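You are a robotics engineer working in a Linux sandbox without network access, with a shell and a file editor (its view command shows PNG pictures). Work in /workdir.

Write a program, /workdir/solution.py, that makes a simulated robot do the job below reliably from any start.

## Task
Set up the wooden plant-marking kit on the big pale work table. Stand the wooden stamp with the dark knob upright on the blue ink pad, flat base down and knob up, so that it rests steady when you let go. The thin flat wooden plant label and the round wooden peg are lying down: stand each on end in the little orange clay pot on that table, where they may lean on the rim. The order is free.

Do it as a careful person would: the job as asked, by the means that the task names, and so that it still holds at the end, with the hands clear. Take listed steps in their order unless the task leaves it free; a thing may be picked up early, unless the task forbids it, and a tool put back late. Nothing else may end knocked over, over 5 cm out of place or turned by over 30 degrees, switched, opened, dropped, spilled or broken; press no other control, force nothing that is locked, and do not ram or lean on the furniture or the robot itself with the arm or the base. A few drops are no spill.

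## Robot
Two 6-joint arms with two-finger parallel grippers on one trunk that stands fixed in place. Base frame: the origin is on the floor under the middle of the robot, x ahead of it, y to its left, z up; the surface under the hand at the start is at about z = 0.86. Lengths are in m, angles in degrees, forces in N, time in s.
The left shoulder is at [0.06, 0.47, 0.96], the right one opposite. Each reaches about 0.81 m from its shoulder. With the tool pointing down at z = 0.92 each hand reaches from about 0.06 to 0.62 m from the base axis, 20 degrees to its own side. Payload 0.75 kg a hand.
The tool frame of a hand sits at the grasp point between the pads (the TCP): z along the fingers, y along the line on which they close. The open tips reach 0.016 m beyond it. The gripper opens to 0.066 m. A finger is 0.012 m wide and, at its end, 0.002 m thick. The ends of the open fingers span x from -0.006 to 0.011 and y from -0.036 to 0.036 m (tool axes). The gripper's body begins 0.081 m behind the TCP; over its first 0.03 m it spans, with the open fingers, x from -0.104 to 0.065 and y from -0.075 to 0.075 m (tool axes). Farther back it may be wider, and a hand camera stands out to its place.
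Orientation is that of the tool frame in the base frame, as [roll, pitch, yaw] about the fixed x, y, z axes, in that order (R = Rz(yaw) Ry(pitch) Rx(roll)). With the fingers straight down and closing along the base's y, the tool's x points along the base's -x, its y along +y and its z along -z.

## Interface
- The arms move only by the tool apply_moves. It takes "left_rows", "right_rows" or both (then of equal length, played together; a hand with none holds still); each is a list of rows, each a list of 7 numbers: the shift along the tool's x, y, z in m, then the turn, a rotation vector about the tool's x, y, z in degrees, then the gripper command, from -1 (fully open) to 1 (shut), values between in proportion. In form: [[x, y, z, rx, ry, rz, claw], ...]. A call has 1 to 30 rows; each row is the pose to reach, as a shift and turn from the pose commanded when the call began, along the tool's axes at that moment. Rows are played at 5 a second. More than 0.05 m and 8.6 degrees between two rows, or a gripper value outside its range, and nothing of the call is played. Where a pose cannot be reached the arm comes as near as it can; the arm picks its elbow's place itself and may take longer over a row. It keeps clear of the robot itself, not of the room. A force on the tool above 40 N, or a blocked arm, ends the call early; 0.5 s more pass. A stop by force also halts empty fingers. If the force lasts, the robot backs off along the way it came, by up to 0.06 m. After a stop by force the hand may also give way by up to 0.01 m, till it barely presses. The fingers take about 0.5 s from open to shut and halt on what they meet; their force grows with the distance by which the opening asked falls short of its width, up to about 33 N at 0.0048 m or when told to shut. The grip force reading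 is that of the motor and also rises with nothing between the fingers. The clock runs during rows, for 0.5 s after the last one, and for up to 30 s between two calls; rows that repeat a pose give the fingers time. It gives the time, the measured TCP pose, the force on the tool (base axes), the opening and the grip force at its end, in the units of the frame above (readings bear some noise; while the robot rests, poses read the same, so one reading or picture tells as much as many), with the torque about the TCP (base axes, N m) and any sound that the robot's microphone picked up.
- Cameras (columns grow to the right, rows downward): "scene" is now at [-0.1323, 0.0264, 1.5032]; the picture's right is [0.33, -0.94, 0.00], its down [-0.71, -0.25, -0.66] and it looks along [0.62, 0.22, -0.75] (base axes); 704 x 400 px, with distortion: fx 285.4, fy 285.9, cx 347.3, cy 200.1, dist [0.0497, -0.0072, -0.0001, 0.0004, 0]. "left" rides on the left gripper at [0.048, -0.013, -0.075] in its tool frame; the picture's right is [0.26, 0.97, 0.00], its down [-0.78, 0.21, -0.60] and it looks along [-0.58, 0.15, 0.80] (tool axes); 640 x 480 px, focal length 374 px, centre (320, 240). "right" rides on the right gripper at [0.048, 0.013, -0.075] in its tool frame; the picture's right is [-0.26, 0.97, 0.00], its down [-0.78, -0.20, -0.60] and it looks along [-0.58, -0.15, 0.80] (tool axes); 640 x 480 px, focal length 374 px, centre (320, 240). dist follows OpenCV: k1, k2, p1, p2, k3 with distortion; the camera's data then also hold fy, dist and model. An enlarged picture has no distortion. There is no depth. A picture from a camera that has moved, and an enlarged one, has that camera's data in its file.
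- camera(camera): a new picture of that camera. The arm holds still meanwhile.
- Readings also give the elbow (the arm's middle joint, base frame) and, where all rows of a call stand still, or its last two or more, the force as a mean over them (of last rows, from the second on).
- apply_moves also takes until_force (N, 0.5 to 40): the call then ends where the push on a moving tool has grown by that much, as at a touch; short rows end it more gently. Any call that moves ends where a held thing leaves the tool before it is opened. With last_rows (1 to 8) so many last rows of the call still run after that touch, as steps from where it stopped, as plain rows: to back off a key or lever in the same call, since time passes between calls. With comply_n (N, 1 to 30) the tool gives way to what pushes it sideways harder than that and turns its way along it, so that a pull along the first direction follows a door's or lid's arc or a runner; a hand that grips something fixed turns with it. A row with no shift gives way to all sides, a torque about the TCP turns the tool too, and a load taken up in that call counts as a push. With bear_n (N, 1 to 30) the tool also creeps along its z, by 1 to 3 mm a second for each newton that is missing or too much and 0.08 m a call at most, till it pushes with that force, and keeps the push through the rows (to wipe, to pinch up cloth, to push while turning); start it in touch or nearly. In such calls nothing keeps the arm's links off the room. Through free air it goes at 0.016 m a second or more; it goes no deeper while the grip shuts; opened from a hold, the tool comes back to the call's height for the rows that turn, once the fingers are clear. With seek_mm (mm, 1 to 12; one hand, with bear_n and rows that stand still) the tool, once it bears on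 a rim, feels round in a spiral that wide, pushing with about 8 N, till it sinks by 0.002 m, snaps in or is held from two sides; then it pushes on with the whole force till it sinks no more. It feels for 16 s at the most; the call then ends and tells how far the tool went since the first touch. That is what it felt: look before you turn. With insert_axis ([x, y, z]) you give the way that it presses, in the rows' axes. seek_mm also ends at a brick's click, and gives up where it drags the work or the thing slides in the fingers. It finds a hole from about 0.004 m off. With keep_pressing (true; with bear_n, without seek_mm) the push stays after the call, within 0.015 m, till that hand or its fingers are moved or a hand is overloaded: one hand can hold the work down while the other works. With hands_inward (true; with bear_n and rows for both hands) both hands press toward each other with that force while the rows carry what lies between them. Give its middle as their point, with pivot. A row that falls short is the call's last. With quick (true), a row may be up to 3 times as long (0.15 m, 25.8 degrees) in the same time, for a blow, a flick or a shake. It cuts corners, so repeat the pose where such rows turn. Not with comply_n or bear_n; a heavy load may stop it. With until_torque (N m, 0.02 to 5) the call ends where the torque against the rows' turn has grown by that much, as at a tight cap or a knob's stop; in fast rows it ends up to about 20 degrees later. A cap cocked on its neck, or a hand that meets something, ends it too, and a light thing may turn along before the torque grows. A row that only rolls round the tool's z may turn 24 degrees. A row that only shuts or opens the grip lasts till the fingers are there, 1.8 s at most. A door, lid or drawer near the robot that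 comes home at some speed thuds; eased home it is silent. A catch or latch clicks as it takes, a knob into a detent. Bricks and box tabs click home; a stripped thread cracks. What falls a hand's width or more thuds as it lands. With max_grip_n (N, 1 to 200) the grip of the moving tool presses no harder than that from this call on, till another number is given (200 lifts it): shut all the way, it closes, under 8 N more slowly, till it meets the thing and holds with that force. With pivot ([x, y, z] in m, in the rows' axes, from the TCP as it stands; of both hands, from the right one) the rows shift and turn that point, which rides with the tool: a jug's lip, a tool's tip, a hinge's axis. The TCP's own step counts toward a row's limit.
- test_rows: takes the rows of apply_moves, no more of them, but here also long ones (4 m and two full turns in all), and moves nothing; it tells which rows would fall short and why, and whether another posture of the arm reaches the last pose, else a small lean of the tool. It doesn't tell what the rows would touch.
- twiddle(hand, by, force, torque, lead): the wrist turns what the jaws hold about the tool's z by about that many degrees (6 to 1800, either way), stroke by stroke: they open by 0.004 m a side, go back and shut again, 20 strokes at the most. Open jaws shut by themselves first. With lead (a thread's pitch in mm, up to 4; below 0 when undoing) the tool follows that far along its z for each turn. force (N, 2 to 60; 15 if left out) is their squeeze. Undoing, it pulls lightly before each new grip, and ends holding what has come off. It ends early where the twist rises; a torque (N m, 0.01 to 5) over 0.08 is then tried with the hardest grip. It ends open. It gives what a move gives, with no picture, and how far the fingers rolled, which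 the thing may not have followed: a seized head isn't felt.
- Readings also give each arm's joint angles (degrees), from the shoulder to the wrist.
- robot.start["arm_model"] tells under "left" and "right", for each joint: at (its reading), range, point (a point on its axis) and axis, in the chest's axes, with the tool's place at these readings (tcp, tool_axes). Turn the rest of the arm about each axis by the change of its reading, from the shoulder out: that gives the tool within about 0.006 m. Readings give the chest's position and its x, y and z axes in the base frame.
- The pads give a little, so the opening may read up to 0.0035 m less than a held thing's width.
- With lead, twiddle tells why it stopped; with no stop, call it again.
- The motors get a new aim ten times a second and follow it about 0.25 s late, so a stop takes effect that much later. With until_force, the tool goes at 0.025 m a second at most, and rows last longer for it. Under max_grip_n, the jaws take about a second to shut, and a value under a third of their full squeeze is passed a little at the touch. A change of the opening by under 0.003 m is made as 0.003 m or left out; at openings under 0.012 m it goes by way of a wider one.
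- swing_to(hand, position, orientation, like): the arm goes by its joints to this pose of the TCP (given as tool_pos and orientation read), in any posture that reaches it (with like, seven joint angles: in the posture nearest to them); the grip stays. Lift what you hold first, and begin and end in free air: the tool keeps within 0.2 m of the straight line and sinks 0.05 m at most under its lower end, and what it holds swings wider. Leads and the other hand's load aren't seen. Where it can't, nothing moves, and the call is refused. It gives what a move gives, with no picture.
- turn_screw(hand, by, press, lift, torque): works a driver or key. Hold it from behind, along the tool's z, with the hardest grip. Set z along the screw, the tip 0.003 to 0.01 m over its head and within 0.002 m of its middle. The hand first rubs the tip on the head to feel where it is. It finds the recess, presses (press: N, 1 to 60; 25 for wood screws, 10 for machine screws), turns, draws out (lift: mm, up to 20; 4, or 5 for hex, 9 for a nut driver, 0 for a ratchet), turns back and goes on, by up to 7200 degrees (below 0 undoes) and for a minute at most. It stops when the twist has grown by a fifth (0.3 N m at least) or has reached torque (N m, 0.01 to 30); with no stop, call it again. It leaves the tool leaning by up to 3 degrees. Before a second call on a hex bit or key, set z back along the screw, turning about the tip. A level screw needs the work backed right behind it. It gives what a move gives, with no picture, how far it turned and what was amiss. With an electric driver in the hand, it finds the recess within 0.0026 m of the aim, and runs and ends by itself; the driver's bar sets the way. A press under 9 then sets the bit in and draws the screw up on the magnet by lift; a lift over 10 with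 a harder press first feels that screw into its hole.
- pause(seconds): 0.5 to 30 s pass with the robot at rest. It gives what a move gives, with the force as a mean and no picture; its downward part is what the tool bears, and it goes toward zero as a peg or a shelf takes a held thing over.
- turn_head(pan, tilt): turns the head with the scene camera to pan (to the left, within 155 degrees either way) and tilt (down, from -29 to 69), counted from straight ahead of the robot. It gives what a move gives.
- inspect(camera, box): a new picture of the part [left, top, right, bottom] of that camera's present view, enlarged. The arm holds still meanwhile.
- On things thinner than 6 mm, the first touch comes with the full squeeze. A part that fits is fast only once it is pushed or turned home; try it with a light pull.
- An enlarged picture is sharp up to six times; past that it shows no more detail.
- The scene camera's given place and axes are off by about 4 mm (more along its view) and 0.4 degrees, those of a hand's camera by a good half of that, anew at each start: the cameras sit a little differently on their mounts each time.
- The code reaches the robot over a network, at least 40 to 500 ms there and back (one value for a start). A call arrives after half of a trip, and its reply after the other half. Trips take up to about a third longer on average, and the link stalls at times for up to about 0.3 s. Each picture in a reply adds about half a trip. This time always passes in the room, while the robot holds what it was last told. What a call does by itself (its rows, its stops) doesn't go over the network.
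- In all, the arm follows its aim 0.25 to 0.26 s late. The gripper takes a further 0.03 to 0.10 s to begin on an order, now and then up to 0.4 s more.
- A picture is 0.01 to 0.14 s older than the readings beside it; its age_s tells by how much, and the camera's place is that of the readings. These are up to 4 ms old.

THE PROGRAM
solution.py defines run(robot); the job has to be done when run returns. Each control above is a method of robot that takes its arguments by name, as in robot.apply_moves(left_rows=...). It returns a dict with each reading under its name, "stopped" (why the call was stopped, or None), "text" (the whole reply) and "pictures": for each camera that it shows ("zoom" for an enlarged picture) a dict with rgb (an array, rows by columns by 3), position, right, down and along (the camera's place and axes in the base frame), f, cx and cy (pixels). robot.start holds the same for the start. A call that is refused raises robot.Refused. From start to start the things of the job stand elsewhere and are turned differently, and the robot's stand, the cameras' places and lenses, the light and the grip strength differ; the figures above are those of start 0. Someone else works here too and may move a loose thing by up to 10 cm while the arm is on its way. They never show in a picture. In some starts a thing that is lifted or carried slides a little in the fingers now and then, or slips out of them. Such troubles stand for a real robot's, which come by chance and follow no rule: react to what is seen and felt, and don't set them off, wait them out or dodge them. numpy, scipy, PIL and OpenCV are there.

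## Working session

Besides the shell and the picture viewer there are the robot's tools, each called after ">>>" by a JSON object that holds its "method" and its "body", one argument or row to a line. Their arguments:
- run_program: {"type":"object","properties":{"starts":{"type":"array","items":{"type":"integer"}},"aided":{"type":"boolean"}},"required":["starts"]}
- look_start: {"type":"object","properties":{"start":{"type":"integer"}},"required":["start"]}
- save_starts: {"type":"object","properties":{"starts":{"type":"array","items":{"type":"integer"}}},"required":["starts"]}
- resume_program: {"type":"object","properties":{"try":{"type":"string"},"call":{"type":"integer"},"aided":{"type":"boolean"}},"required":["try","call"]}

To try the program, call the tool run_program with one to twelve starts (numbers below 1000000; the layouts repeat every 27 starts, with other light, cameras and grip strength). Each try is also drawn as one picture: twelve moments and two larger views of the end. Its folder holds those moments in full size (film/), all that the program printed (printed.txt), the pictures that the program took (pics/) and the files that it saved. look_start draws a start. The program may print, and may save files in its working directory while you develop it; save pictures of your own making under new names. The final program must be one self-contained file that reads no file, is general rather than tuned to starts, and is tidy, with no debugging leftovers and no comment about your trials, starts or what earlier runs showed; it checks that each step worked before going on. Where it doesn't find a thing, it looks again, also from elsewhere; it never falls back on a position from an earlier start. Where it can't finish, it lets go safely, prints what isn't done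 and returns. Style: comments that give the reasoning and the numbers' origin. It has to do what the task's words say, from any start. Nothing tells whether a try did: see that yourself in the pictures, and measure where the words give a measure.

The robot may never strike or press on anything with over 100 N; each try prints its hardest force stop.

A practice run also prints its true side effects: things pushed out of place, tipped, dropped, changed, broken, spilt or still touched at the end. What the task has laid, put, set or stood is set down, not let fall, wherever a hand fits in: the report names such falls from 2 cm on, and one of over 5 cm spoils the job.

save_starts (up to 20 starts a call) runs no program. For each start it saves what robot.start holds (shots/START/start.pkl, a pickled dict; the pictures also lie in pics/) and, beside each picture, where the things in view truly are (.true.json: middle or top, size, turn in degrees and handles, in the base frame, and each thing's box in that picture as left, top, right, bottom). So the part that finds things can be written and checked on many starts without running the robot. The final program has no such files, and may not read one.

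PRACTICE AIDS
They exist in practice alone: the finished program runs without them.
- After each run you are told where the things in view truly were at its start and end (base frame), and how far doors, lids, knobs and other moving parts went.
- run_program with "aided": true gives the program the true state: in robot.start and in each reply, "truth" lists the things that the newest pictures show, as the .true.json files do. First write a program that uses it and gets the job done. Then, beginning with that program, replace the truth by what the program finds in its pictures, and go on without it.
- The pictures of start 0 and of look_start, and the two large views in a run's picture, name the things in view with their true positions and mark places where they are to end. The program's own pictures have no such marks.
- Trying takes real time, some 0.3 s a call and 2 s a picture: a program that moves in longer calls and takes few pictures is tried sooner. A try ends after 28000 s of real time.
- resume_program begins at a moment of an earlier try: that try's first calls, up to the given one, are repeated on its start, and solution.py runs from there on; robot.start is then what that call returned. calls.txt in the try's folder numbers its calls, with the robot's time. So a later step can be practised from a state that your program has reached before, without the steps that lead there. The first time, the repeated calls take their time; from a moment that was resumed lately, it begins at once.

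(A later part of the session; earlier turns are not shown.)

View /workdir/runs/032_start2019/film.png

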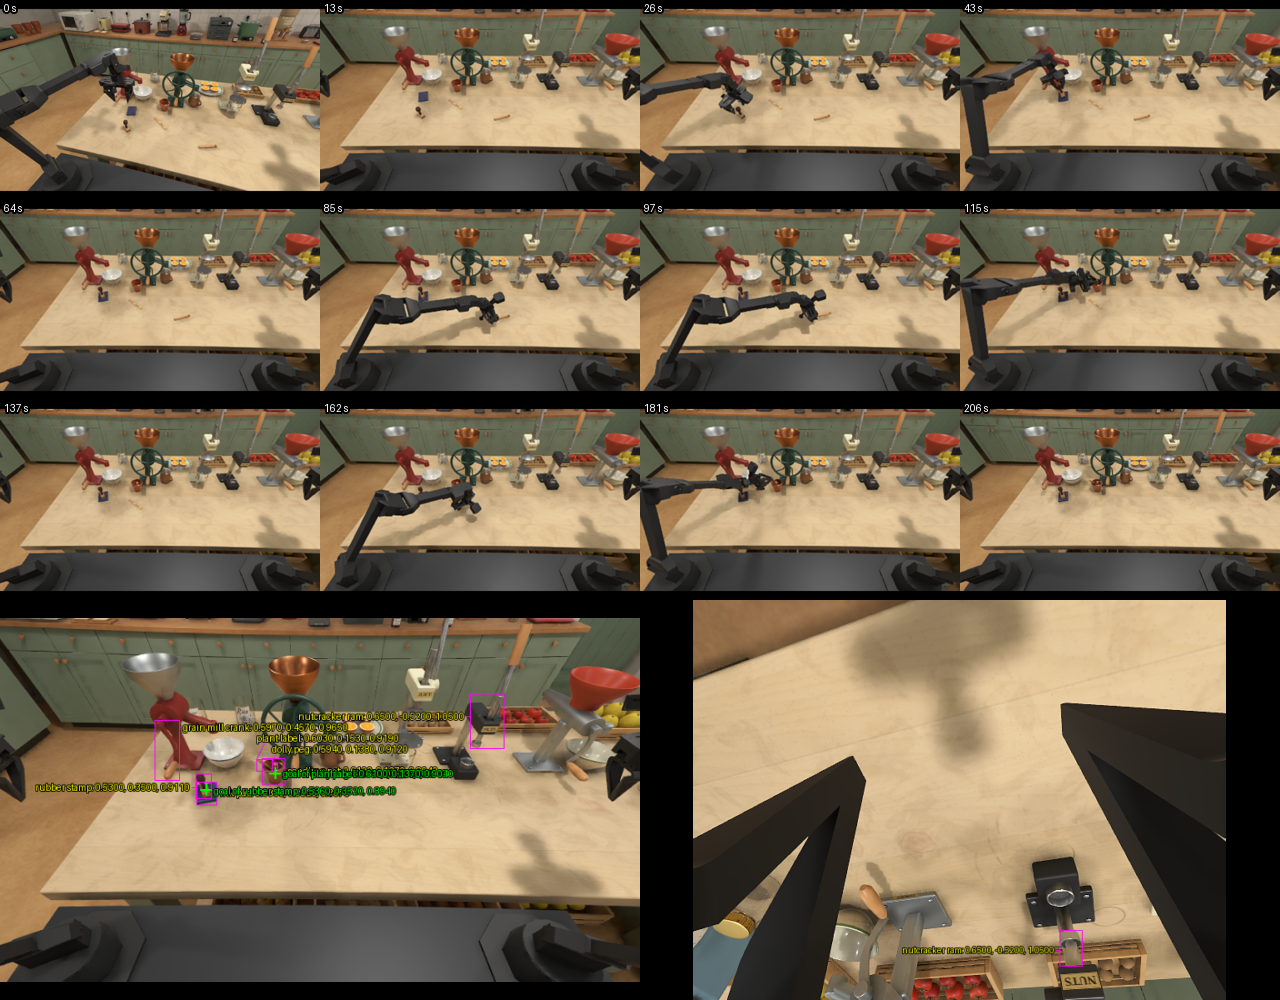

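View /workdir/runs/032_start2023/film.png

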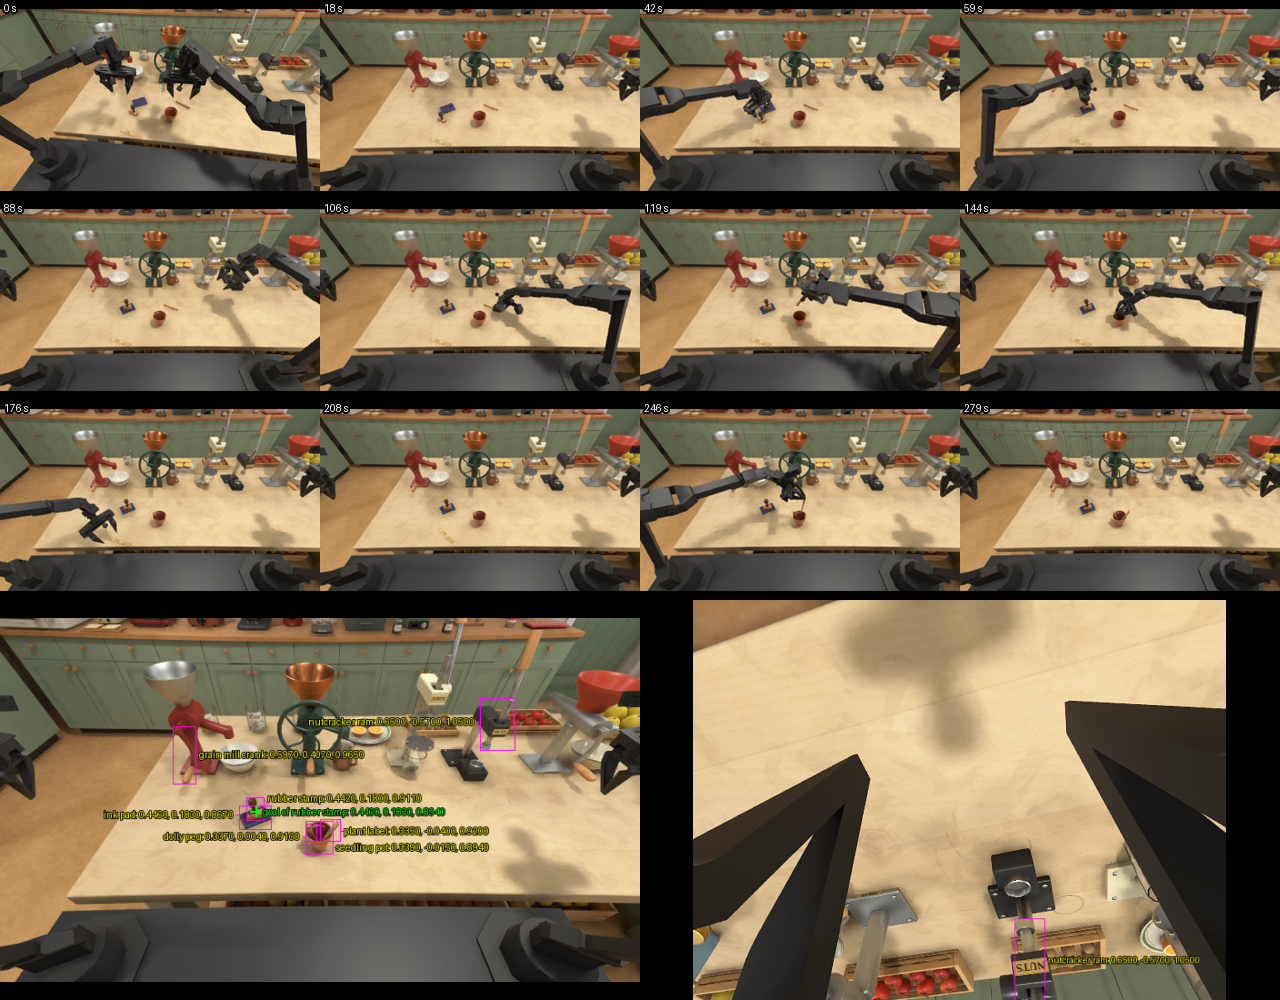

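>>> {"method": "run_program", "body": {
  "starts": [2024,2025,2026,2038,2039,2041,2042,2046,2047,2048,2073,2074]
}}

```text
start 2024: the program ran to its end; ended at 249 s after 157 calls; force stops 0; side effects: none; picture: runs/033_start2024/film.png
truly, at the start (base frame, m): rubber stamp middle [0.3, 0.091, 0.896], turned -180.0 degrees; ink pad middle [0.552, 0.068, 0.867], turned -132.0 degrees; dolly peg middle [0.423, -0.177, 0.867], turned -139.0 degrees; seedling pot middle [0.518, -0.068, 0.894], turned -3.0 degrees; plant label middle [0.349, 0.002, 0.862], turned -22.0 degrees; coffee mill crank middle [0.669, -0.04, 1.051], turned to 0.0 degrees (shut 0.0, open 360.0)
truly, at the end (base frame, m): rubber stamp middle [0.551, 0.07, 0.911], turned -123.0 degrees; ink pad middle [0.552, 0.068, 0.867], turned -132.0 degrees; dolly peg middle [0.523, -0.058, 0.909], turned -83.0 degrees; seedling pot middle [0.519, -0.069, 0.894], turned 0.0 degrees; plant label middle [0.495, -0.081, 0.922], turned 111.0 degrees
truly, parts that move: coffee mill crank turns from 0 (shut) to 360 (open) degrees: 0 at the start, 0 to 0 on the way, 0 at the end; grain mill crank turns from 0 (shut) to 360 (open) degrees: 0 at the start, 0 to 0 on the way, 0 at the end; citrus press ram slides from 0 (shut) to 75 (open) mm: 0 at the start, 0 to 0 on the way, 0 at the end; nutcracker ram slides from 0 (shut) to 60 (open) mm: 0 at the start, 0 to 0 on the way, 0 at the end; citrus press lever turns from 0 (shut) to 110 (open) degrees: 0 at the start, 0 to 0 on the way, 0 at the end; nutcracker lever turns from 0 (shut) to 110 (open) degrees: 0 at the start, 0 to 0 on the way, 0 at the end
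Done: the stamp stands on the pad, the peg and the label in the pot.

start 2025: the program ran to its end; ended at 199 s after 139 calls; force stops 0; side effects: none; picture: runs/033_start2025/film.png
truly, at the start (base frame, m): rubber stamp middle [0.306, 0.234, 0.896], turned -30.0 degrees; ink pad middle [0.546, 0.146, 0.867], turned -108.0 degrees; dolly peg middle [0.368, -0.087, 0.867], turned 133.0 degrees; seedling pot middle [0.358, 0.096, 0.894], turned 80.0 degrees; plant label middle [0.258, -0.02, 0.862], turned -145.0 degrees; coffee mill crank middle [0.619, -0.04, 1.051], turned to 0.0 degrees (shut 0.0, open 360.0); grain mill crank middle [0.597, 0.357, 0.965], turned to 0.0 degrees (shut 0.0, open 360.0)
truly, at the end (base frame, m): rubber stamp middle [0.547, 0.144, 0.911], turned 58.0 degrees; ink pad middle [0.546, 0.146, 0.867], turned -108.0 degrees; dolly peg middle [0.357, 0.115, 0.915], turned 108.0 degrees; seedling pot middle [0.358, 0.096, 0.894], turned 80.0 degrees; plant label middle [0.364, 0.069, 0.923], turned 13.0 degrees; nutcracker ram middle [0.65, -0.62, 1.05], slid to 0.0 (shut 0.0, open 0.06); citrus press ram middle [0.65, -0.4, 1.122], slid to 0.0 (shut 0.0, open 0.075); grain mill crank middle [0.597, 0.357, 0.965], turned to 0.0 degrees (shut 0.0, open 360.0)
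truly, parts that move: coffee mill crank turns from 0 (shut) to 360 (open) degrees: 0 at the start, 0 to 0 on the way, 0 at the end; grain mill crank turns from 0 (shut) to 360 (open) degrees: 0 at the start, 0 to 0 on the way, 0 at the end; citrus press ram slides from 0 (shut) to 75 (open) mm: 0 at the start, 0 to 0 on the way, 0 at the end; nutcracker ram slides from 0 (shut) to 60 (open) mm: 0 at the start, 0 to 0 on the way, 0 at the end; citrus press lever turns from 0 (shut) to 110 (open) degrees: 0 at the start, 0 to 0 on the way, 0 at the end; nutcracker lever turns from 0 (shut) to 110 (open) degrees: 0 at the start, 0 to 0 on the way, 0 at the end
Done: the stamp stands on the pad, the peg and the label in the pot.

start 2026: the program ran to its end; ended at 221 s after 167 calls; force stops 0; side effects: none; picture: runs/033_start2026/film.png
truly, at the start (base frame, m): rubber stamp middle [0.285, 0.08, 0.896], turned -3.0 degrees; ink pad middle [0.518, 0.078, 0.867], turned 34.0 degrees; dolly peg middle [0.246, -0.28, 0.867], turned 84.0 degrees; seedling pot middle [0.343, -0.055, 0.894], turned 147.0 degrees; plant label middle [0.25, -0.019, 0.862], turned 173.0 degrees; coffee mill crank middle [0.619, -0.04, 1.051], turned to 0.0 degrees (shut 0.0, open 360.0); grain mill crank middle [0.597, 0.357, 0.965], turned to 0.0 degrees (shut 0.0, open 360.0)
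truly, at the end (base frame, m): rubber stamp middle [0.522, 0.075, 0.911], turned 42.0 degrees; ink pad middle [0.518, 0.078, 0.867], turned 34.0 degrees; dolly peg middle [0.333, -0.039, 0.916], turned 121.0 degrees; seedling pot middle [0.343, -0.055, 0.894], turned 147.0 degrees; plant label middle [0.356, -0.075, 0.92], turned -148.0 degrees; nutcracker ram middle [0.65, -0.62, 1.05], slid to 0.0 (shut 0.0, open 0.06); citrus press ram middle [0.65, -0.4, 1.122], slid to 0.0 (shut 0.0, open 0.075)
truly, parts that move: coffee mill crank turns from 0 (shut) to 360 (open) degrees: 0 at the start, 0 to 0 on the way, 0 at the end; grain mill crank turns from 0 (shut) to 360 (open) degrees: 0 at the start, 0 to 0 on the way, 0 at the end; nutcracker ram slides from 0 (shut) to 60 (open) mm: 0 at the start, 0 to 0 on the way, 0 at the end; citrus press ram slides from 0 (shut) to 75 (open) mm: 0 at the start, 0 to 0 on the way, 0 at the end; citrus press lever turns from 0 (shut) to 110 (open) degrees: 0 at the start, 0 to 0 on the way, 0 at the end; nutcracker lever turns from 0 (shut) to 110 (open) degrees: 0 at the start, 0 to 0 on the way, 0 at the end
Trying again: the right arm was stopped (stopped in row 16 (right hand): the held thing left the tool; the commanded pose is now the measured one).
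Done: the stamp stands on the pad, the peg and the label in the pot.

start 2038: the program ran to its end; ended at 221 s after 137 calls; force stops 0; side effects: none; picture: runs/033_start2038/film.png
truly, at the start (base frame, m): rubber stamp middle [0.405, 0.103, 0.896], turned -140.0 degrees; ink pad middle [0.555, 0.071, 0.867], turned -73.0 degrees; dolly peg middle [0.412, -0.38, 0.867], turned 67.0 degrees; seedling pot middle [0.558, -0.18, 0.894], turned 178.0 degrees; plant label middle [0.248, -0.199, 0.862], turned 41.0 degrees; coffee mill crank middle [0.619, -0.04, 1.051], turned to 0.0 degrees (shut 0.0, open 360.0); citrus press ram middle [0.65, -0.4, 1.122], slid to 0.0 (shut 0.0, open 0.075); drinking glass middle [0.65, -0.4, 0.91], turned -71.0 degrees
truly, at the end (base frame, m): rubber stamp middle [0.557, 0.069, 0.911], turned -92.0 degrees; ink pad middle [0.555, 0.071, 0.867], turned -73.0 degrees; dolly peg middle [0.548, -0.2, 0.915], turned -117.0 degrees; seedling pot middle [0.558, -0.18, 0.894], turned 178.0 degrees; plant label middle [0.574, -0.16, 0.923], turned -42.0 degrees; nutcracker ram middle [0.65, -0.62, 1.05], slid to 0.0 (shut 0.0, open 0.06); citrus press ram middle [0.65, -0.4, 1.122], slid to 0.0 (shut 0.0, open 0.075); grain mill crank middle [0.597, 0.357, 0.965], turned to 0.0 degrees (shut 0.0, open 360.0)
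truly, parts that move: coffee mill crank turns from 0 (shut) to 360 (open) degrees: 0 at the start, 0 to 0 on the way, 0 at the end; citrus press ram slides from 0 (shut) to 75 (open) mm: 0 at the start, 0 to 0 on the way, 0 at the end; grain mill crank turns from 0 (shut) to 360 (open) degrees: 0 at the start, 0 to 0 on the way, 0 at the end; nutcracker ram slides from 0 (shut) to 60 (open) mm: 0 at the start, 0 to 0 on the way, 0 at the end; nutcracker lever turns from 0 (shut) to 110 (open) degrees: 0 at the start, 0 to 0 on the way, 0 at the end; citrus press lever turns from 0 (shut) to 110 (open) degrees: 0 at the start, 0 to 0 on the way, 0 at the end
Done: the stamp stands on the pad, the peg and the label in the pot.

start 2039: the program ran to its end; ended at 198 s after 145 calls; force stops 0; side effects: none; picture: runs/033_start2039/film.png
truly, at the start (base frame, m): rubber stamp middle [0.31, 0.077, 0.896], turned 163.0 degrees; ink pad middle [0.477, 0.168, 0.867], turned 100.0 degrees; dolly peg middle [0.574, -0.245, 0.867], turned 135.0 degrees; seedling pot middle [0.578, -0.072, 0.894], turned 107.0 degrees; plant label middle [0.306, -0.134, 0.862], turned -70.0 degrees; coffee mill crank middle [0.669, -0.24, 1.051], turned to 0.0 degrees (shut 0.0, open 360.0); grain mill crank middle [0.647, 0.157, 0.965], turned to 0.0 degrees (shut 0.0, open 360.0)
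truly, at the end (base frame, m): rubber stamp middle [0.478, 0.167, 0.911], turned 132.0 degrees; ink pad middle [0.477, 0.168, 0.867], turned 100.0 degrees; dolly peg middle [0.579, -0.053, 0.915], turned 83.0 degrees; seedling pot middle [0.578, -0.072, 0.894], turned 107.0 degrees; plant label middle [0.573, -0.097, 0.922], turned -6.0 degrees
truly, parts that move: coffee mill crank turns from 0 (shut) to 360 (open) degrees: 0 at the start, 0 to 0 on the way, 0 at the end; grain mill crank turns from 0 (shut) to 360 (open) degrees: 0 at the start, 0 to 0 on the way, 0 at the end; citrus press ram slides from 0 (shut) to 75 (open) mm: 0 at the start, 0 to 0 on the way, 0 at the end
Done: the stamp stands on the pad, the peg and the label in the pot.

start 2041: the program ran to its end; ended at 262 s after 190 calls; force stops 0; side effects: none; picture: runs/033_start2041/film.png
truly, at the start (base frame, m): rubber stamp middle [0.443, 0.151, 0.896], turned 88.0 degrees; ink pad middle [0.52, 0.255, 0.867], turned 56.0 degrees; dolly peg middle [0.431, -0.23, 0.867], turned -64.0 degrees; seedling pot middle [0.56, -0.071, 0.894], turned -117.0 degrees; plant label middle [0.329, 0.092, 0.862], turned 105.0 degrees; coffee mill crank middle [0.619, -0.04, 1.051], turned to 0.0 degrees (shut 0.0, open 360.0); grain mill crank middle [0.597, 0.358, 0.965], turned to 0.0 degrees (shut 0.0, open 360.0)
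truly, at the end (base frame, m): rubber stamp middle [0.519, 0.253, 0.911], turned 71.0 degrees; ink pad middle [0.52, 0.255, 0.867], turned 56.0 degrees; dolly peg middle [0.581, -0.064, 0.916], turned 49.0 degrees; seedling pot middle [0.564, -0.069, 0.894], turned -123.0 degrees; plant label middle [0.552, -0.091, 0.923], turned -30.0 degrees; nutcracker ram middle [0.65, -0.62, 1.05], slid to 0.0 (shut 0.0, open 0.06); citrus press ram middle [0.65, -0.4, 1.122], slid to 0.0 (shut 0.0, open 0.075)
truly, parts that move: coffee mill crank turns from 0 (shut) to 360 (open) degrees: 0 at the start, 0 to 0 on the way, 0 at the end; grain mill crank turns from 0 (shut) to 360 (open) degrees: 0 at the start, 0 to 0 on the way, 0 at the end; nutcracker ram slides from 0 (shut) to 60 (open) mm: 0 at the start, 0 to 0 on the way, 0 at the end; citrus press ram slides from 0 (shut) to 75 (open) mm: 0 at the start, 0 to 0 on the way, 0 at the end; citrus press lever turns from 0 (shut) to 110 (open) degrees: 0 at the start, 0 to 0 on the way, 0 at the end; nutcracker lever turns from 0 (shut) to 110 (open) degrees: 0 at the start, 0 to 0 on the way, 0 at the end
Trying again: the label is not where it was.
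Trying again: the right arm was stopped (stopped in row 1 (right hand): the held thing left the tool; the commanded pose is now the measured one).
Done: the stamp stands on the pad, the peg and the label in the pot.

start 2042: the program ran to its end; ended at 283 s after 161 calls; force stops 0; side effects: none; picture: runs/033_start2042/film.png
truly, at the start (base frame, m): rubber stamp middle [0.423, 0.107, 0.896], turned -19.0 degrees; ink pad middle [0.517, 0.082, 0.867], turned 55.0 degrees; dolly peg middle [0.493, -0.228, 0.867], turned -177.0 degrees; seedling pot middle [0.5, -0.063, 0.894], turned 87.0 degrees; plant label middle [0.418, -0.047, 0.862], turned -13.0 degrees; coffee mill crank middle [0.619, 0.06, 1.051], turned to 0.0 degrees (shut 0.0, open 360.0); citrus press ram middle [0.65, -0.3, 1.122], slid to 0.0 (shut 0.0, open 0.075); drinking glass middle [0.65, -0.3, 0.91], turned -71.0 degrees
truly, at the end (base frame, m): rubber stamp middle [0.513, 0.085, 0.911], turned 61.0 degrees; ink pad middle [0.517, 0.082, 0.867], turned 55.0 degrees; dolly peg middle [0.488, -0.041, 0.915], turned 106.0 degrees; seedling pot middle [0.497, -0.058, 0.894], turned 89.0 degrees; plant label middle [0.499, -0.082, 0.922], turned -170.0 degrees; grain mill crank middle [0.597, 0.457, 0.965], turned to 0.0 degrees (shut 0.0, open 360.0); nutcracker ram middle [0.65, -0.52, 1.05], slid to 0.0 (shut 0.0, open 0.06)
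truly, parts that move: coffee mill crank turns from 0 (shut) to 360 (open) degrees: 0 at the start, 0 to 0 on the way, 0 at the end; citrus press ram slides from 0 (shut) to 75 (open) mm: 0 at the start, 0 to 0 on the way, 0 at the end; grain mill crank turns from 0 (shut) to 360 (open) degrees: 0 at the start, 0 to 0 on the way, 0 at the end; nutcracker ram slides from 0 (shut) to 60 (open) mm: 0 at the start, 0 to 0 on the way, 0 at the end; nutcracker lever turns from 0 (shut) to 110 (open) degrees: 0 at the start, 0 to 0 on the way, 0 at the end; citrus press lever turns from 0 (shut) to 110 (open) degrees: 0 at the start, 0 to 0 on the way, 0 at the end; passata mill crank turns from 0 (shut) to 360 (open) degrees: 0 at the start, 0 to 0 on the way, 0 at the end
Trying again: the peg is not where it was.
Done: the stamp stands on the pad, the peg and the label in the pot.

start 2046: the program ran to its end; ended at 206 s after 157 calls; force stops 0; side effects: none; picture: runs/033_start2046/film.png
truly, at the start (base frame, m): rubber stamp middle [0.381, 0.322, 0.896], turned 51.0 degrees; ink pad middle [0.536, 0.352, 0.867], turned 15.0 degrees; dolly peg middle [0.369, -0.144, 0.867], turned -72.0 degrees; seedling pot middle [0.61, 0.137, 0.894], turned -81.0 degrees; plant label middle [0.474, 0.136, 0.862], turned 139.0 degrees; nutcracker ram middle [0.65, -0.52, 1.05], slid to 0.0 (shut 0.0, open 0.06); grain mill crank middle [0.597, 0.457, 0.965], turned to 0.0 degrees (shut 0.0, open 360.0); citrus press ram middle [0.65, -0.3, 1.122], slid to 0.0 (shut 0.0, open 0.075); coffee mill crank middle [0.619, 0.06, 1.051], turned to 0.0 degrees (shut 0.0, open 360.0); nutcracker lever middle [0.715, -0.556, 1.182], turned to 0.0 degrees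 (shut 0.0, open 110.0)
truly, at the end (base frame, m): rubber stamp middle [0.532, 0.35, 0.911], turned 29.0 degrees; ink pad middle [0.536, 0.352, 0.867], turned 15.0 degrees; dolly peg middle [0.617, 0.145, 0.908], turned -102.0 degrees; seedling pot middle [0.61, 0.136, 0.894], turned -80.0 degrees; plant label middle [0.597, 0.156, 0.919], turned -147.0 degrees; grain mill crank middle [0.597, 0.457, 0.965], turned to 0.0 degrees (shut 0.0, open 360.0); nutcracker ram middle [0.65, -0.52, 1.05], slid to 0.0 (shut 0.0, open 0.06)
truly, parts that move: nutcracker ram slides from 0 (shut) to 60 (open) mm: 0 at the start, 0 to 0 on the way, 0 at the end; grain mill crank turns from 0 (shut) to 360 (open) degrees: 0 at the start, 0 to 0 on the way, 0 at the end; citrus press ram slides from 0 (shut) to 75 (open) mm: 0 at the start, 0 to 0 on the way, 0 at the end; coffee mill crank turns from 0 (shut) to 360 (open) degrees: 0 at the start, 0 to 0 on the way, -0 at the end; nutcracker lever turns from 0 (shut) to 110 (open) degrees: 0 at the start, 0 to 0 on the way, 0 at the end
Done: the stamp stands on the pad, the peg and the label in the pot.

start 2047: the program ran to its end; ended at 252 s after 152 calls; force stops 0; side effects: none; picture: runs/033_start2047/film.png
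truly, at the start (base frame, m): rubber stamp middle [0.244, -0.144, 0.896], turned -129.0 degrees; ink pad middle [0.581, -0.018, 0.867], turned 162.0 degrees; dolly peg middle [0.447, -0.423, 0.867], turned -52.0 degrees; seedling pot middle [0.423, -0.225, 0.894], turned -95.0 degrees; plant label middle [0.287, -0.053, 0.862], turned 169.0 degrees; grain mill crank middle [0.597, 0.357, 0.965], turned to 0.0 degrees (shut 0.0, open 360.0); citrus press ram middle [0.65, -0.4, 1.122], slid to 0.0 (shut 0.0, open 0.075); coffee mill crank middle [0.619, -0.04, 1.051], turned to 0.0 degrees (shut 0.0, open 360.0); drinking glass middle [0.65, -0.4, 0.91], turned -71.0 degrees
truly, at the end (base frame, m): rubber stamp middle [0.584, -0.007, 0.911], turned -178.0 degrees; ink pad middle [0.581, -0.018, 0.867], turned 162.0 degrees; dolly peg middle [0.414, -0.208, 0.913], turned -79.0 degrees; seedling pot middle [0.424, -0.225, 0.894], turned -96.0 degrees; plant label middle [0.443, -0.243, 0.924], turned -130.0 degrees; nutcracker ram middle [0.65, -0.62, 1.05], slid to 0.0 (shut 0.0, open 0.06); citrus press ram middle [0.65, -0.4, 1.122], slid to 0.0 (shut 0.0, open 0.075)
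truly, parts that move: grain mill crank turns from 0 (shut) to 360 (open) degrees: 0 at the start, 0 to 0 on the way, 0 at the end; citrus press ram slides from 0 (shut) to 75 (open) mm: 0 at the start, 0 to 0 on the way, 0 at the end; coffee mill crank turns from 0 (shut) to 360 (open) degrees: 0 at the start, 0 to 0 on the way, 0 at the end; nutcracker ram slides from 0 (shut) to 60 (open) mm: 0 at the start, 0 to 0 on the way, 0 at the end; nutcracker lever turns from 0 (shut) to 110 (open) degrees: 0 at the start, 0 to 0 on the way, 0 at the end; citrus press lever turns from 0 (shut) to 110 (open) degrees: 0 at the start, 0 to 0 on the way, 0 at the end
Done: the stamp stands on the pad, the peg and the label in the pot.

start 2048: the program ran to its end; ended at 233 s after 143 calls; force stops 0; side effects: none; picture: runs/033_start2048/film.png
truly, at the start (base frame, m): rubber stamp middle [0.251, 0.01, 0.896], turned 48.0 degrees; ink pad middle [0.41, 0.145, 0.867], turned -179.0 degrees; dolly peg middle [0.461, -0.224, 0.867], turned 48.0 degrees; seedling pot middle [0.359, -0.065, 0.894], turned -166.0 degrees; plant label middle [0.286, -0.122, 0.862], turned 168.0 degrees; coffee mill crank middle [0.619, 0.01, 1.051], turned to 0.0 degrees (shut 0.0, open 360.0); citrus press ram middle [0.65, -0.35, 1.122], slid to 0.0 (shut 0.0, open 0.075)
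truly, at the end (base frame, m): rubber stamp middle [0.407, 0.147, 0.911], turned 15.0 degrees; ink pad middle [0.41, 0.145, 0.867], turned -179.0 degrees; dolly peg middle [0.351, -0.047, 0.916], turned 120.0 degrees; seedling pot middle [0.359, -0.065, 0.894], turned -166.0 degrees; plant label middle [0.372, -0.085, 0.92], turned 36.0 degrees; nutcracker ram middle [0.65, -0.57, 1.05], slid to 0.0 (shut 0.0, open 0.06); grain mill crank middle [0.597, 0.408, 0.965], turned to 0.0 degrees (shut 0.0, open 360.0)
truly, parts that move: coffee mill crank turns from 0 (shut) to 360 (open) degrees: 0 at the start, 0 to 0 on the way, 0 at the end; citrus press ram slides from 0 (shut) to 75 (open) mm: 0 at the start, 0 to 0 on the way, 0 at the end; grain mill crank turns from 0 (shut) to 360 (open) degrees: 0 at the start, 0 to 0 on the way, 0 at the end; nutcracker ram slides from 0 (shut) to 60 (open) mm: 0 at the start, 0 to 0 on the way, 0 at the end; citrus press lever turns from 0 (shut) to 110 (open) degrees: 0 at the start, 0 to 0 on the way, 0 at the end; nutcracker lever turns from 0 (shut) to 110 (open) degrees: 0 at the start, 0 to 0 on the way, 0 at the end
Done: the stamp stands on the pad, the peg and the label in the pot.

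start 2073: the program ran to its end; ended at 229 s after 142 calls; force stops 0; side effects: none; picture: runs/033_start2073/film.png
truly, at the start (base frame, m): rubber stamp middle [0.381, 0.322, 0.896], turned 51.0 degrees; ink pad middle [0.536, 0.352, 0.867], turned 15.0 degrees; dolly peg middle [0.369, -0.144, 0.867], turned -72.0 degrees; seedling pot middle [0.61, 0.137, 0.894], turned -81.0 degrees; plant label middle [0.474, 0.136, 0.862], turned 139.0 degrees; nutcracker ram middle [0.65, -0.52, 1.05], slid to 0.0 (shut 0.0, open 0.06); grain mill crank middle [0.597, 0.457, 0.965], turned to 0.0 degrees (shut 0.0, open 360.0); citrus press ram middle [0.65, -0.3, 1.122], slid to 0.0 (shut 0.0, open 0.075); coffee mill crank middle [0.619, 0.06, 1.051], turned to 0.0 degrees (shut 0.0, open 360.0); nutcracker lever middle [0.715, -0.556, 1.182], turned to 0.0 degrees (shut 0.0, open 110.0)
truly, at the end (base frame, m): rubber stamp middle [0.533, 0.349, 0.911], turned 26.0 degrees; ink pad middle [0.536, 0.352, 0.867], turned 15.0 degrees; dolly peg middle [0.602, 0.152, 0.911], turned -108.0 degrees; seedling pot middle [0.61, 0.137, 0.894], turned -80.0 degrees; plant label middle [0.593, 0.133, 0.918], turned -110.0 degrees; grain mill crank middle [0.597, 0.457, 0.965], turned to 0.0 degrees (shut 0.0, open 360.0); nutcracker ram middle [0.65, -0.52, 1.05], slid to 0.0 (shut 0.0, open 0.06)
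truly, parts that move: nutcracker ram slides from 0 (shut) to 60 (open) mm: 0 at the start, 0 to 0 on the way, 0 at the end; grain mill crank turns from 0 (shut) to 360 (open) degrees: 0 at the start, 0 to 0 on the way, 0 at the end; citrus press ram slides from 0 (shut) to 75 (open) mm: 0 at the start, 0 to 0 on the way, 0 at the end; coffee mill crank turns from 0 (shut) to 360 (open) degrees: 0 at the start, 0 to 0 on the way, 0 at the end; nutcracker lever turns from 0 (shut) to 110 (open) degrees: 0 at the start, 0 to 0 on the way, 0 at the end
Done: the stamp stands on the pad, the peg and the label in the pot.

start 2074: the program ran to its end; ended at 239 s after 145 calls; force stops 0; side effects: none; picture: runs/033_start2074/film.png
truly, at the start (base frame, m): rubber stamp middle [0.244, -0.144, 0.896], turned -129.0 degrees; ink pad middle [0.581, -0.018, 0.867], turned 162.0 degrees; dolly peg middle [0.447, -0.423, 0.867], turned -52.0 degrees; seedling pot middle [0.423, -0.225, 0.894], turned -95.0 degrees; plant label middle [0.287, -0.053, 0.862], turned 169.0 degrees; citrus press ram middle [0.65, -0.4, 1.122], slid to 0.0 (shut 0.0, open 0.075); grain mill crank middle [0.597, 0.358, 0.965], turned to 0.0 degrees (shut 0.0, open 360.0); coffee mill crank middle [0.619, -0.04, 1.051], turned to 0.0 degrees (shut 0.0, open 360.0)
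truly, at the end (base frame, m): rubber stamp middle [0.578, -0.008, 0.911], turned -175.0 degrees; ink pad middle [0.581, -0.018, 0.867], turned 162.0 degrees; dolly peg middle [0.412, -0.209, 0.913], turned -71.0 degrees; seedling pot middle [0.423, -0.225, 0.894], turned -95.0 degrees; plant label middle [0.436, -0.248, 0.924], turned -156.0 degrees; nutcracker ram middle [0.65, -0.62, 1.05], slid to 0.0 (shut 0.0, open 0.06); citrus press ram middle [0.65, -0.4, 1.122], slid to 0.0 (shut 0.0, open 0.075)
truly, parts that move: citrus press ram slides from 0 (shut) to 75 (open) mm: 0 at the start, 0 to 0 on the way, 0 at the end; grain mill crank turns from 0 (shut) to 360 (open) degrees: 0 at the start, 0 to 0 on the way, 0 at the end; coffee mill crank turns from 0 (shut) to 360 (open) degrees: 0 at the start, 0 to 0 on the way, 0 at the end; nutcracker ram slides from 0 (shut) to 60 (open) mm: 0 at the start, 0 to 0 on the way, 0 at the end; nutcracker lever turns from 0 (shut) to 110 (open) degrees: 0 at the start, 0 to 0 on the way, 0 at the end; citrus press lever turns from 0 (shut) to 110 (open) degrees: 0 at the start, 0 to 0 on the way, 0 at the end
Done: the stamp stands on the pad, the peg and the label in the pot.
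```

View /workdir/runs/033_start2026/film.png

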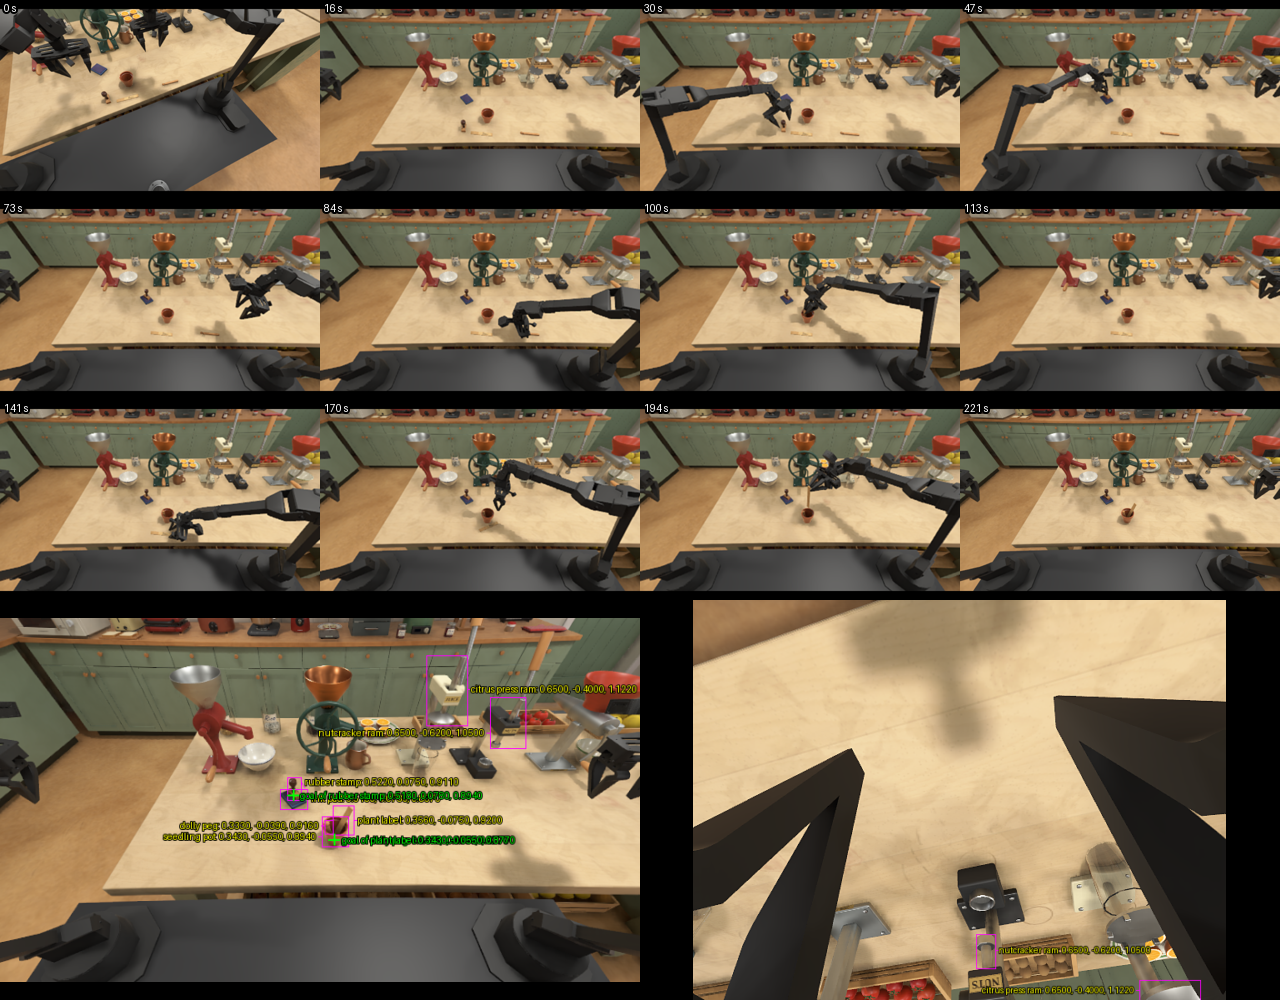

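View /workdir/runs/033_start2041/film.png

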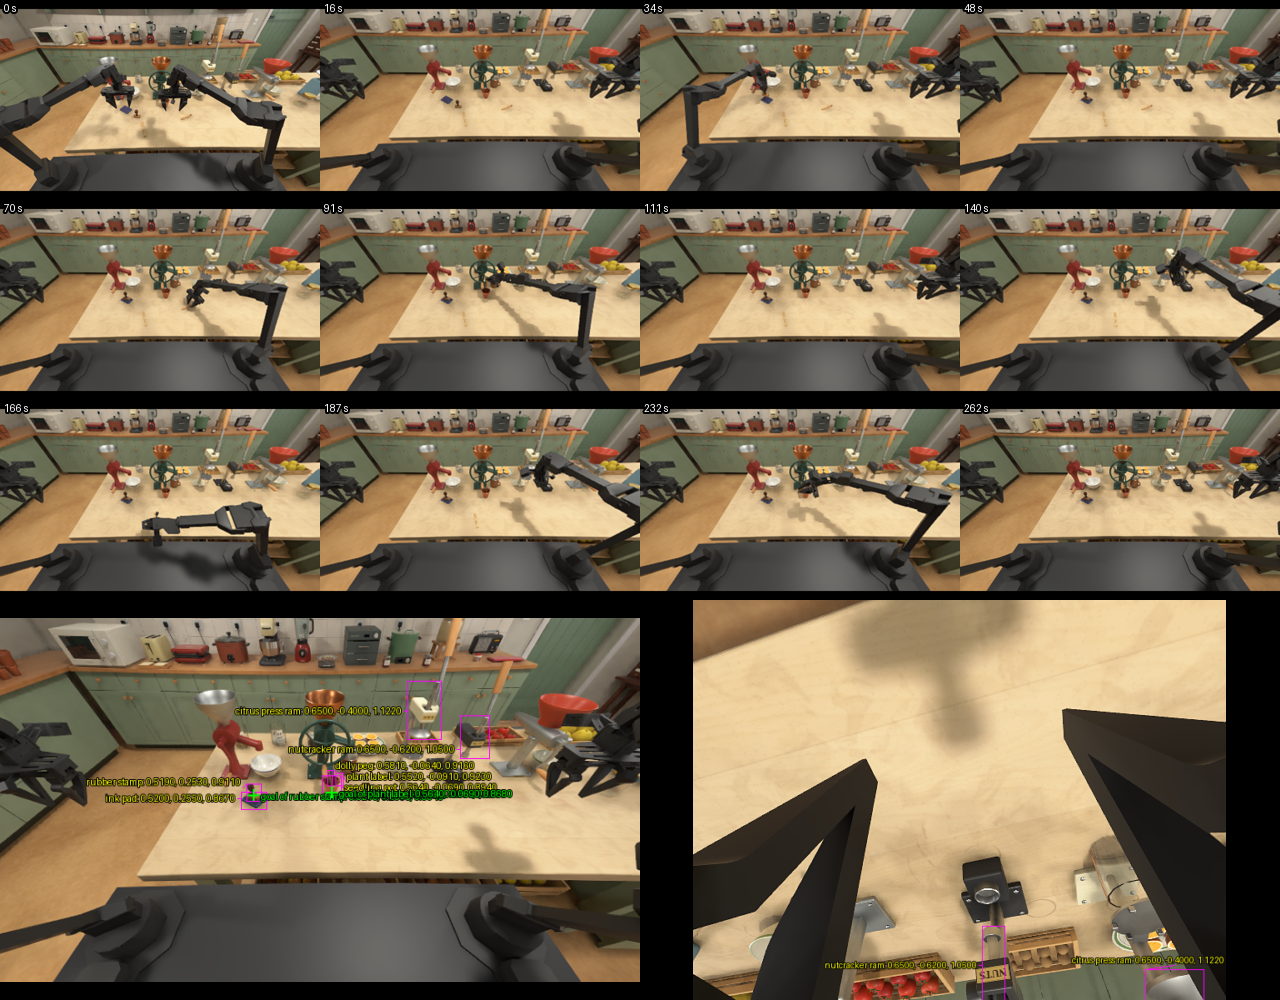

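```bash
cd /workdir && cmp solution.py runs/033_start2074/solution.py && cmp solution.py runs/031_start2000/solution.py && echo "same file" ; grep -c "" runs/03[123]_start*/printed.txt | grep -v ":1$"; grep -l "^Done" runs/03[123]_start*/printed.txt | wc -l; grep -n -i "trial\|start [0-9]\|layout\|earlier run\|debug\|TODO\|truth" solution.py; sed -n 1,40p solution.py
```

```text
same file
runs/031_start2000/printed.txt:3
runs/031_start2003/printed.txt:2
runs/032_start2018/printed.txt:2
runs/032_start2021/printed.txt:2
runs/032_start2022/printed.txt:2
runs/032_start2023/printed.txt:2
runs/033_start2026/printed.txt:2
runs/033_start2041/printed.txt:3
runs/033_start2042/printed.txt:2
36
"""Set up the plant-marking kit: the stamp onto the ink pad, the peg and the label into the pot.

The head camera surveys the table and fixes the frame that all work is done in. Each arm is
matched to that frame by its hand camera, because its motors misread the hand by several degrees.
One thing at a time is planned, picked, carried and set down; then the table is surveyed anew,
so whatever was moved or has slipped is simply found where it now is and done again.
Lengths are in m and angles in degrees; a pose is a 4 x 4 matrix in the base frame.
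"""
from collections import namedtuple
from contextlib import suppress
from itertools import combinations

import cv2
import numpy as np
from scipy.ndimage import binary_closing, label as number_blobs, map_coordinates
from scipy.sparse.csgraph import dijkstra
from scipy.spatial.transform import Rotation

TABLE = 0.86  # height of the table top, from the robot's description
X, Y, Z = range(3)


class Setback(Exception):
    """A step did not work as planned; the table has to be looked at again."""


# ---------------------------------------------------------------------------------- poses

def turn(axis, angle):
    """Poses turned about X, Y or Z, for an angle or an array of them."""
    a = np.radians(angle)
    i, j = (axis + 1) % 3, (axis + 2) % 3
    pose = np.tile(np.eye(4), np.shape(a) + (1, 1))
    pose[..., i, i] = pose[..., j, j] = np.cos(a)
    pose[..., j, i], pose[..., i, j] = np.sin(a), -np.sin(a)
    return pose


def shift(x=0.0, y=0.0, z=0.0):
    """Poses shifted by numbers or arrays."""
```

```bash
cd /workdir/runs/033_start2026 && awk '{k=$4; if(k!=p){printf "\n%s %s s %s", $1,$2,k; n=1} else {printf "."}; p=k}' calls.txt | paste -sd' ' | fold -w 200; ls pics | grep png | paste -sd' ' | fold -w 200
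```

```text
 1 5.0 s apply_moves. 3 10.2 s turn_head 4 10.3 s camera 5 10.4 s inspect........ 14 23.6 s apply_moves. 16 25.3 s camera 17 25.4 s inspect 18 27.1 s apply_moves. 20 28.3 s camera 21 29.7 s apply_move
s... 25 32.0 s camera 26 33.1 s apply_moves.... 31 39.9 s camera 32 40.1 s inspect 33 41.5 s apply_moves 34 41.5 s camera 35 41.7 s inspect 36 43.0 s apply_moves 37 43.1 s camera 38 43.2 s inspect 39 
44.3 s apply_moves. 41 45.5 s inspect 42 46.6 s apply_moves............ 55 63.1 s inspect.. 58 73.2 s apply_moves 59 73.3 s camera 60 75.6 s apply_moves. 62 77.0 s camera 63 78.3 s apply_moves.. 66 79
.9 s camera 67 80.8 s apply_moves.......... 78 94.6 s camera 79 94.7 s inspect 80 96.3 s apply_moves 81 96.4 s camera 82 96.5 s inspect 83 98.7 s apply_moves 84 98.8 s inspect 85 99.8 s apply_moves...
...... 95 114.8 s inspect... 99 125.9 s apply_moves. 101 127.9 s camera 102 133.0 s apply_moves.. 105 135.6 s camera 106 136.7 s apply_moves 107 136.8 s camera 108 137.6 s apply_moves............. 122
 158.8 s inspect.... 127 170.2 s apply_moves 128 170.2 s camera 129 173.9 s apply_moves. 131 175.8 s camera 132 177.1 s apply_moves. 134 177.9 s camera 135 178.8 s apply_moves............. 149 196.2 s
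 camera 150 196.3 s inspect 151 197.3 s apply_moves. 153 199.3 s inspect 154 200.3 s apply_moves......... 164 217.1 s inspect...
000_left.png 000_right.png 000_scene.png 005_scene.png 006_zoom.png 007_zoom.png 008_zoom.png 009_zoom.png 010_zoom.png 011_zoom.png 012_zoom.png 013_zoom.png 014_zoom.png 019_left.png 020_zoom.png 02
3_left.png 029_left.png 036_left.png 037_zoom.png 040_left.png 041_zoom.png 043_left.png 044_zoom.png 047_zoom.png 064_zoom.png 065_zoom.png 066_zoom.png 069_right.png 072_right.png 077_right.png 092_
right.png 093_zoom.png 095_right.png 096_zoom.png 098_zoom.png 112_zoom.png 113_zoom.png 114_zoom.png 115_zoom.png 119_right.png 124_right.png 126_right.png 144_zoom.png 145_zoom.png 146_zoom.png 147_
zoom.png 148_zoom.png 151_right.png 154_right.png 157_right.png 174_right.png 175_zoom.png 178_zoom.png 191_zoom.png 192_zoom.png 193_zoom.png 194_zoom.png
```

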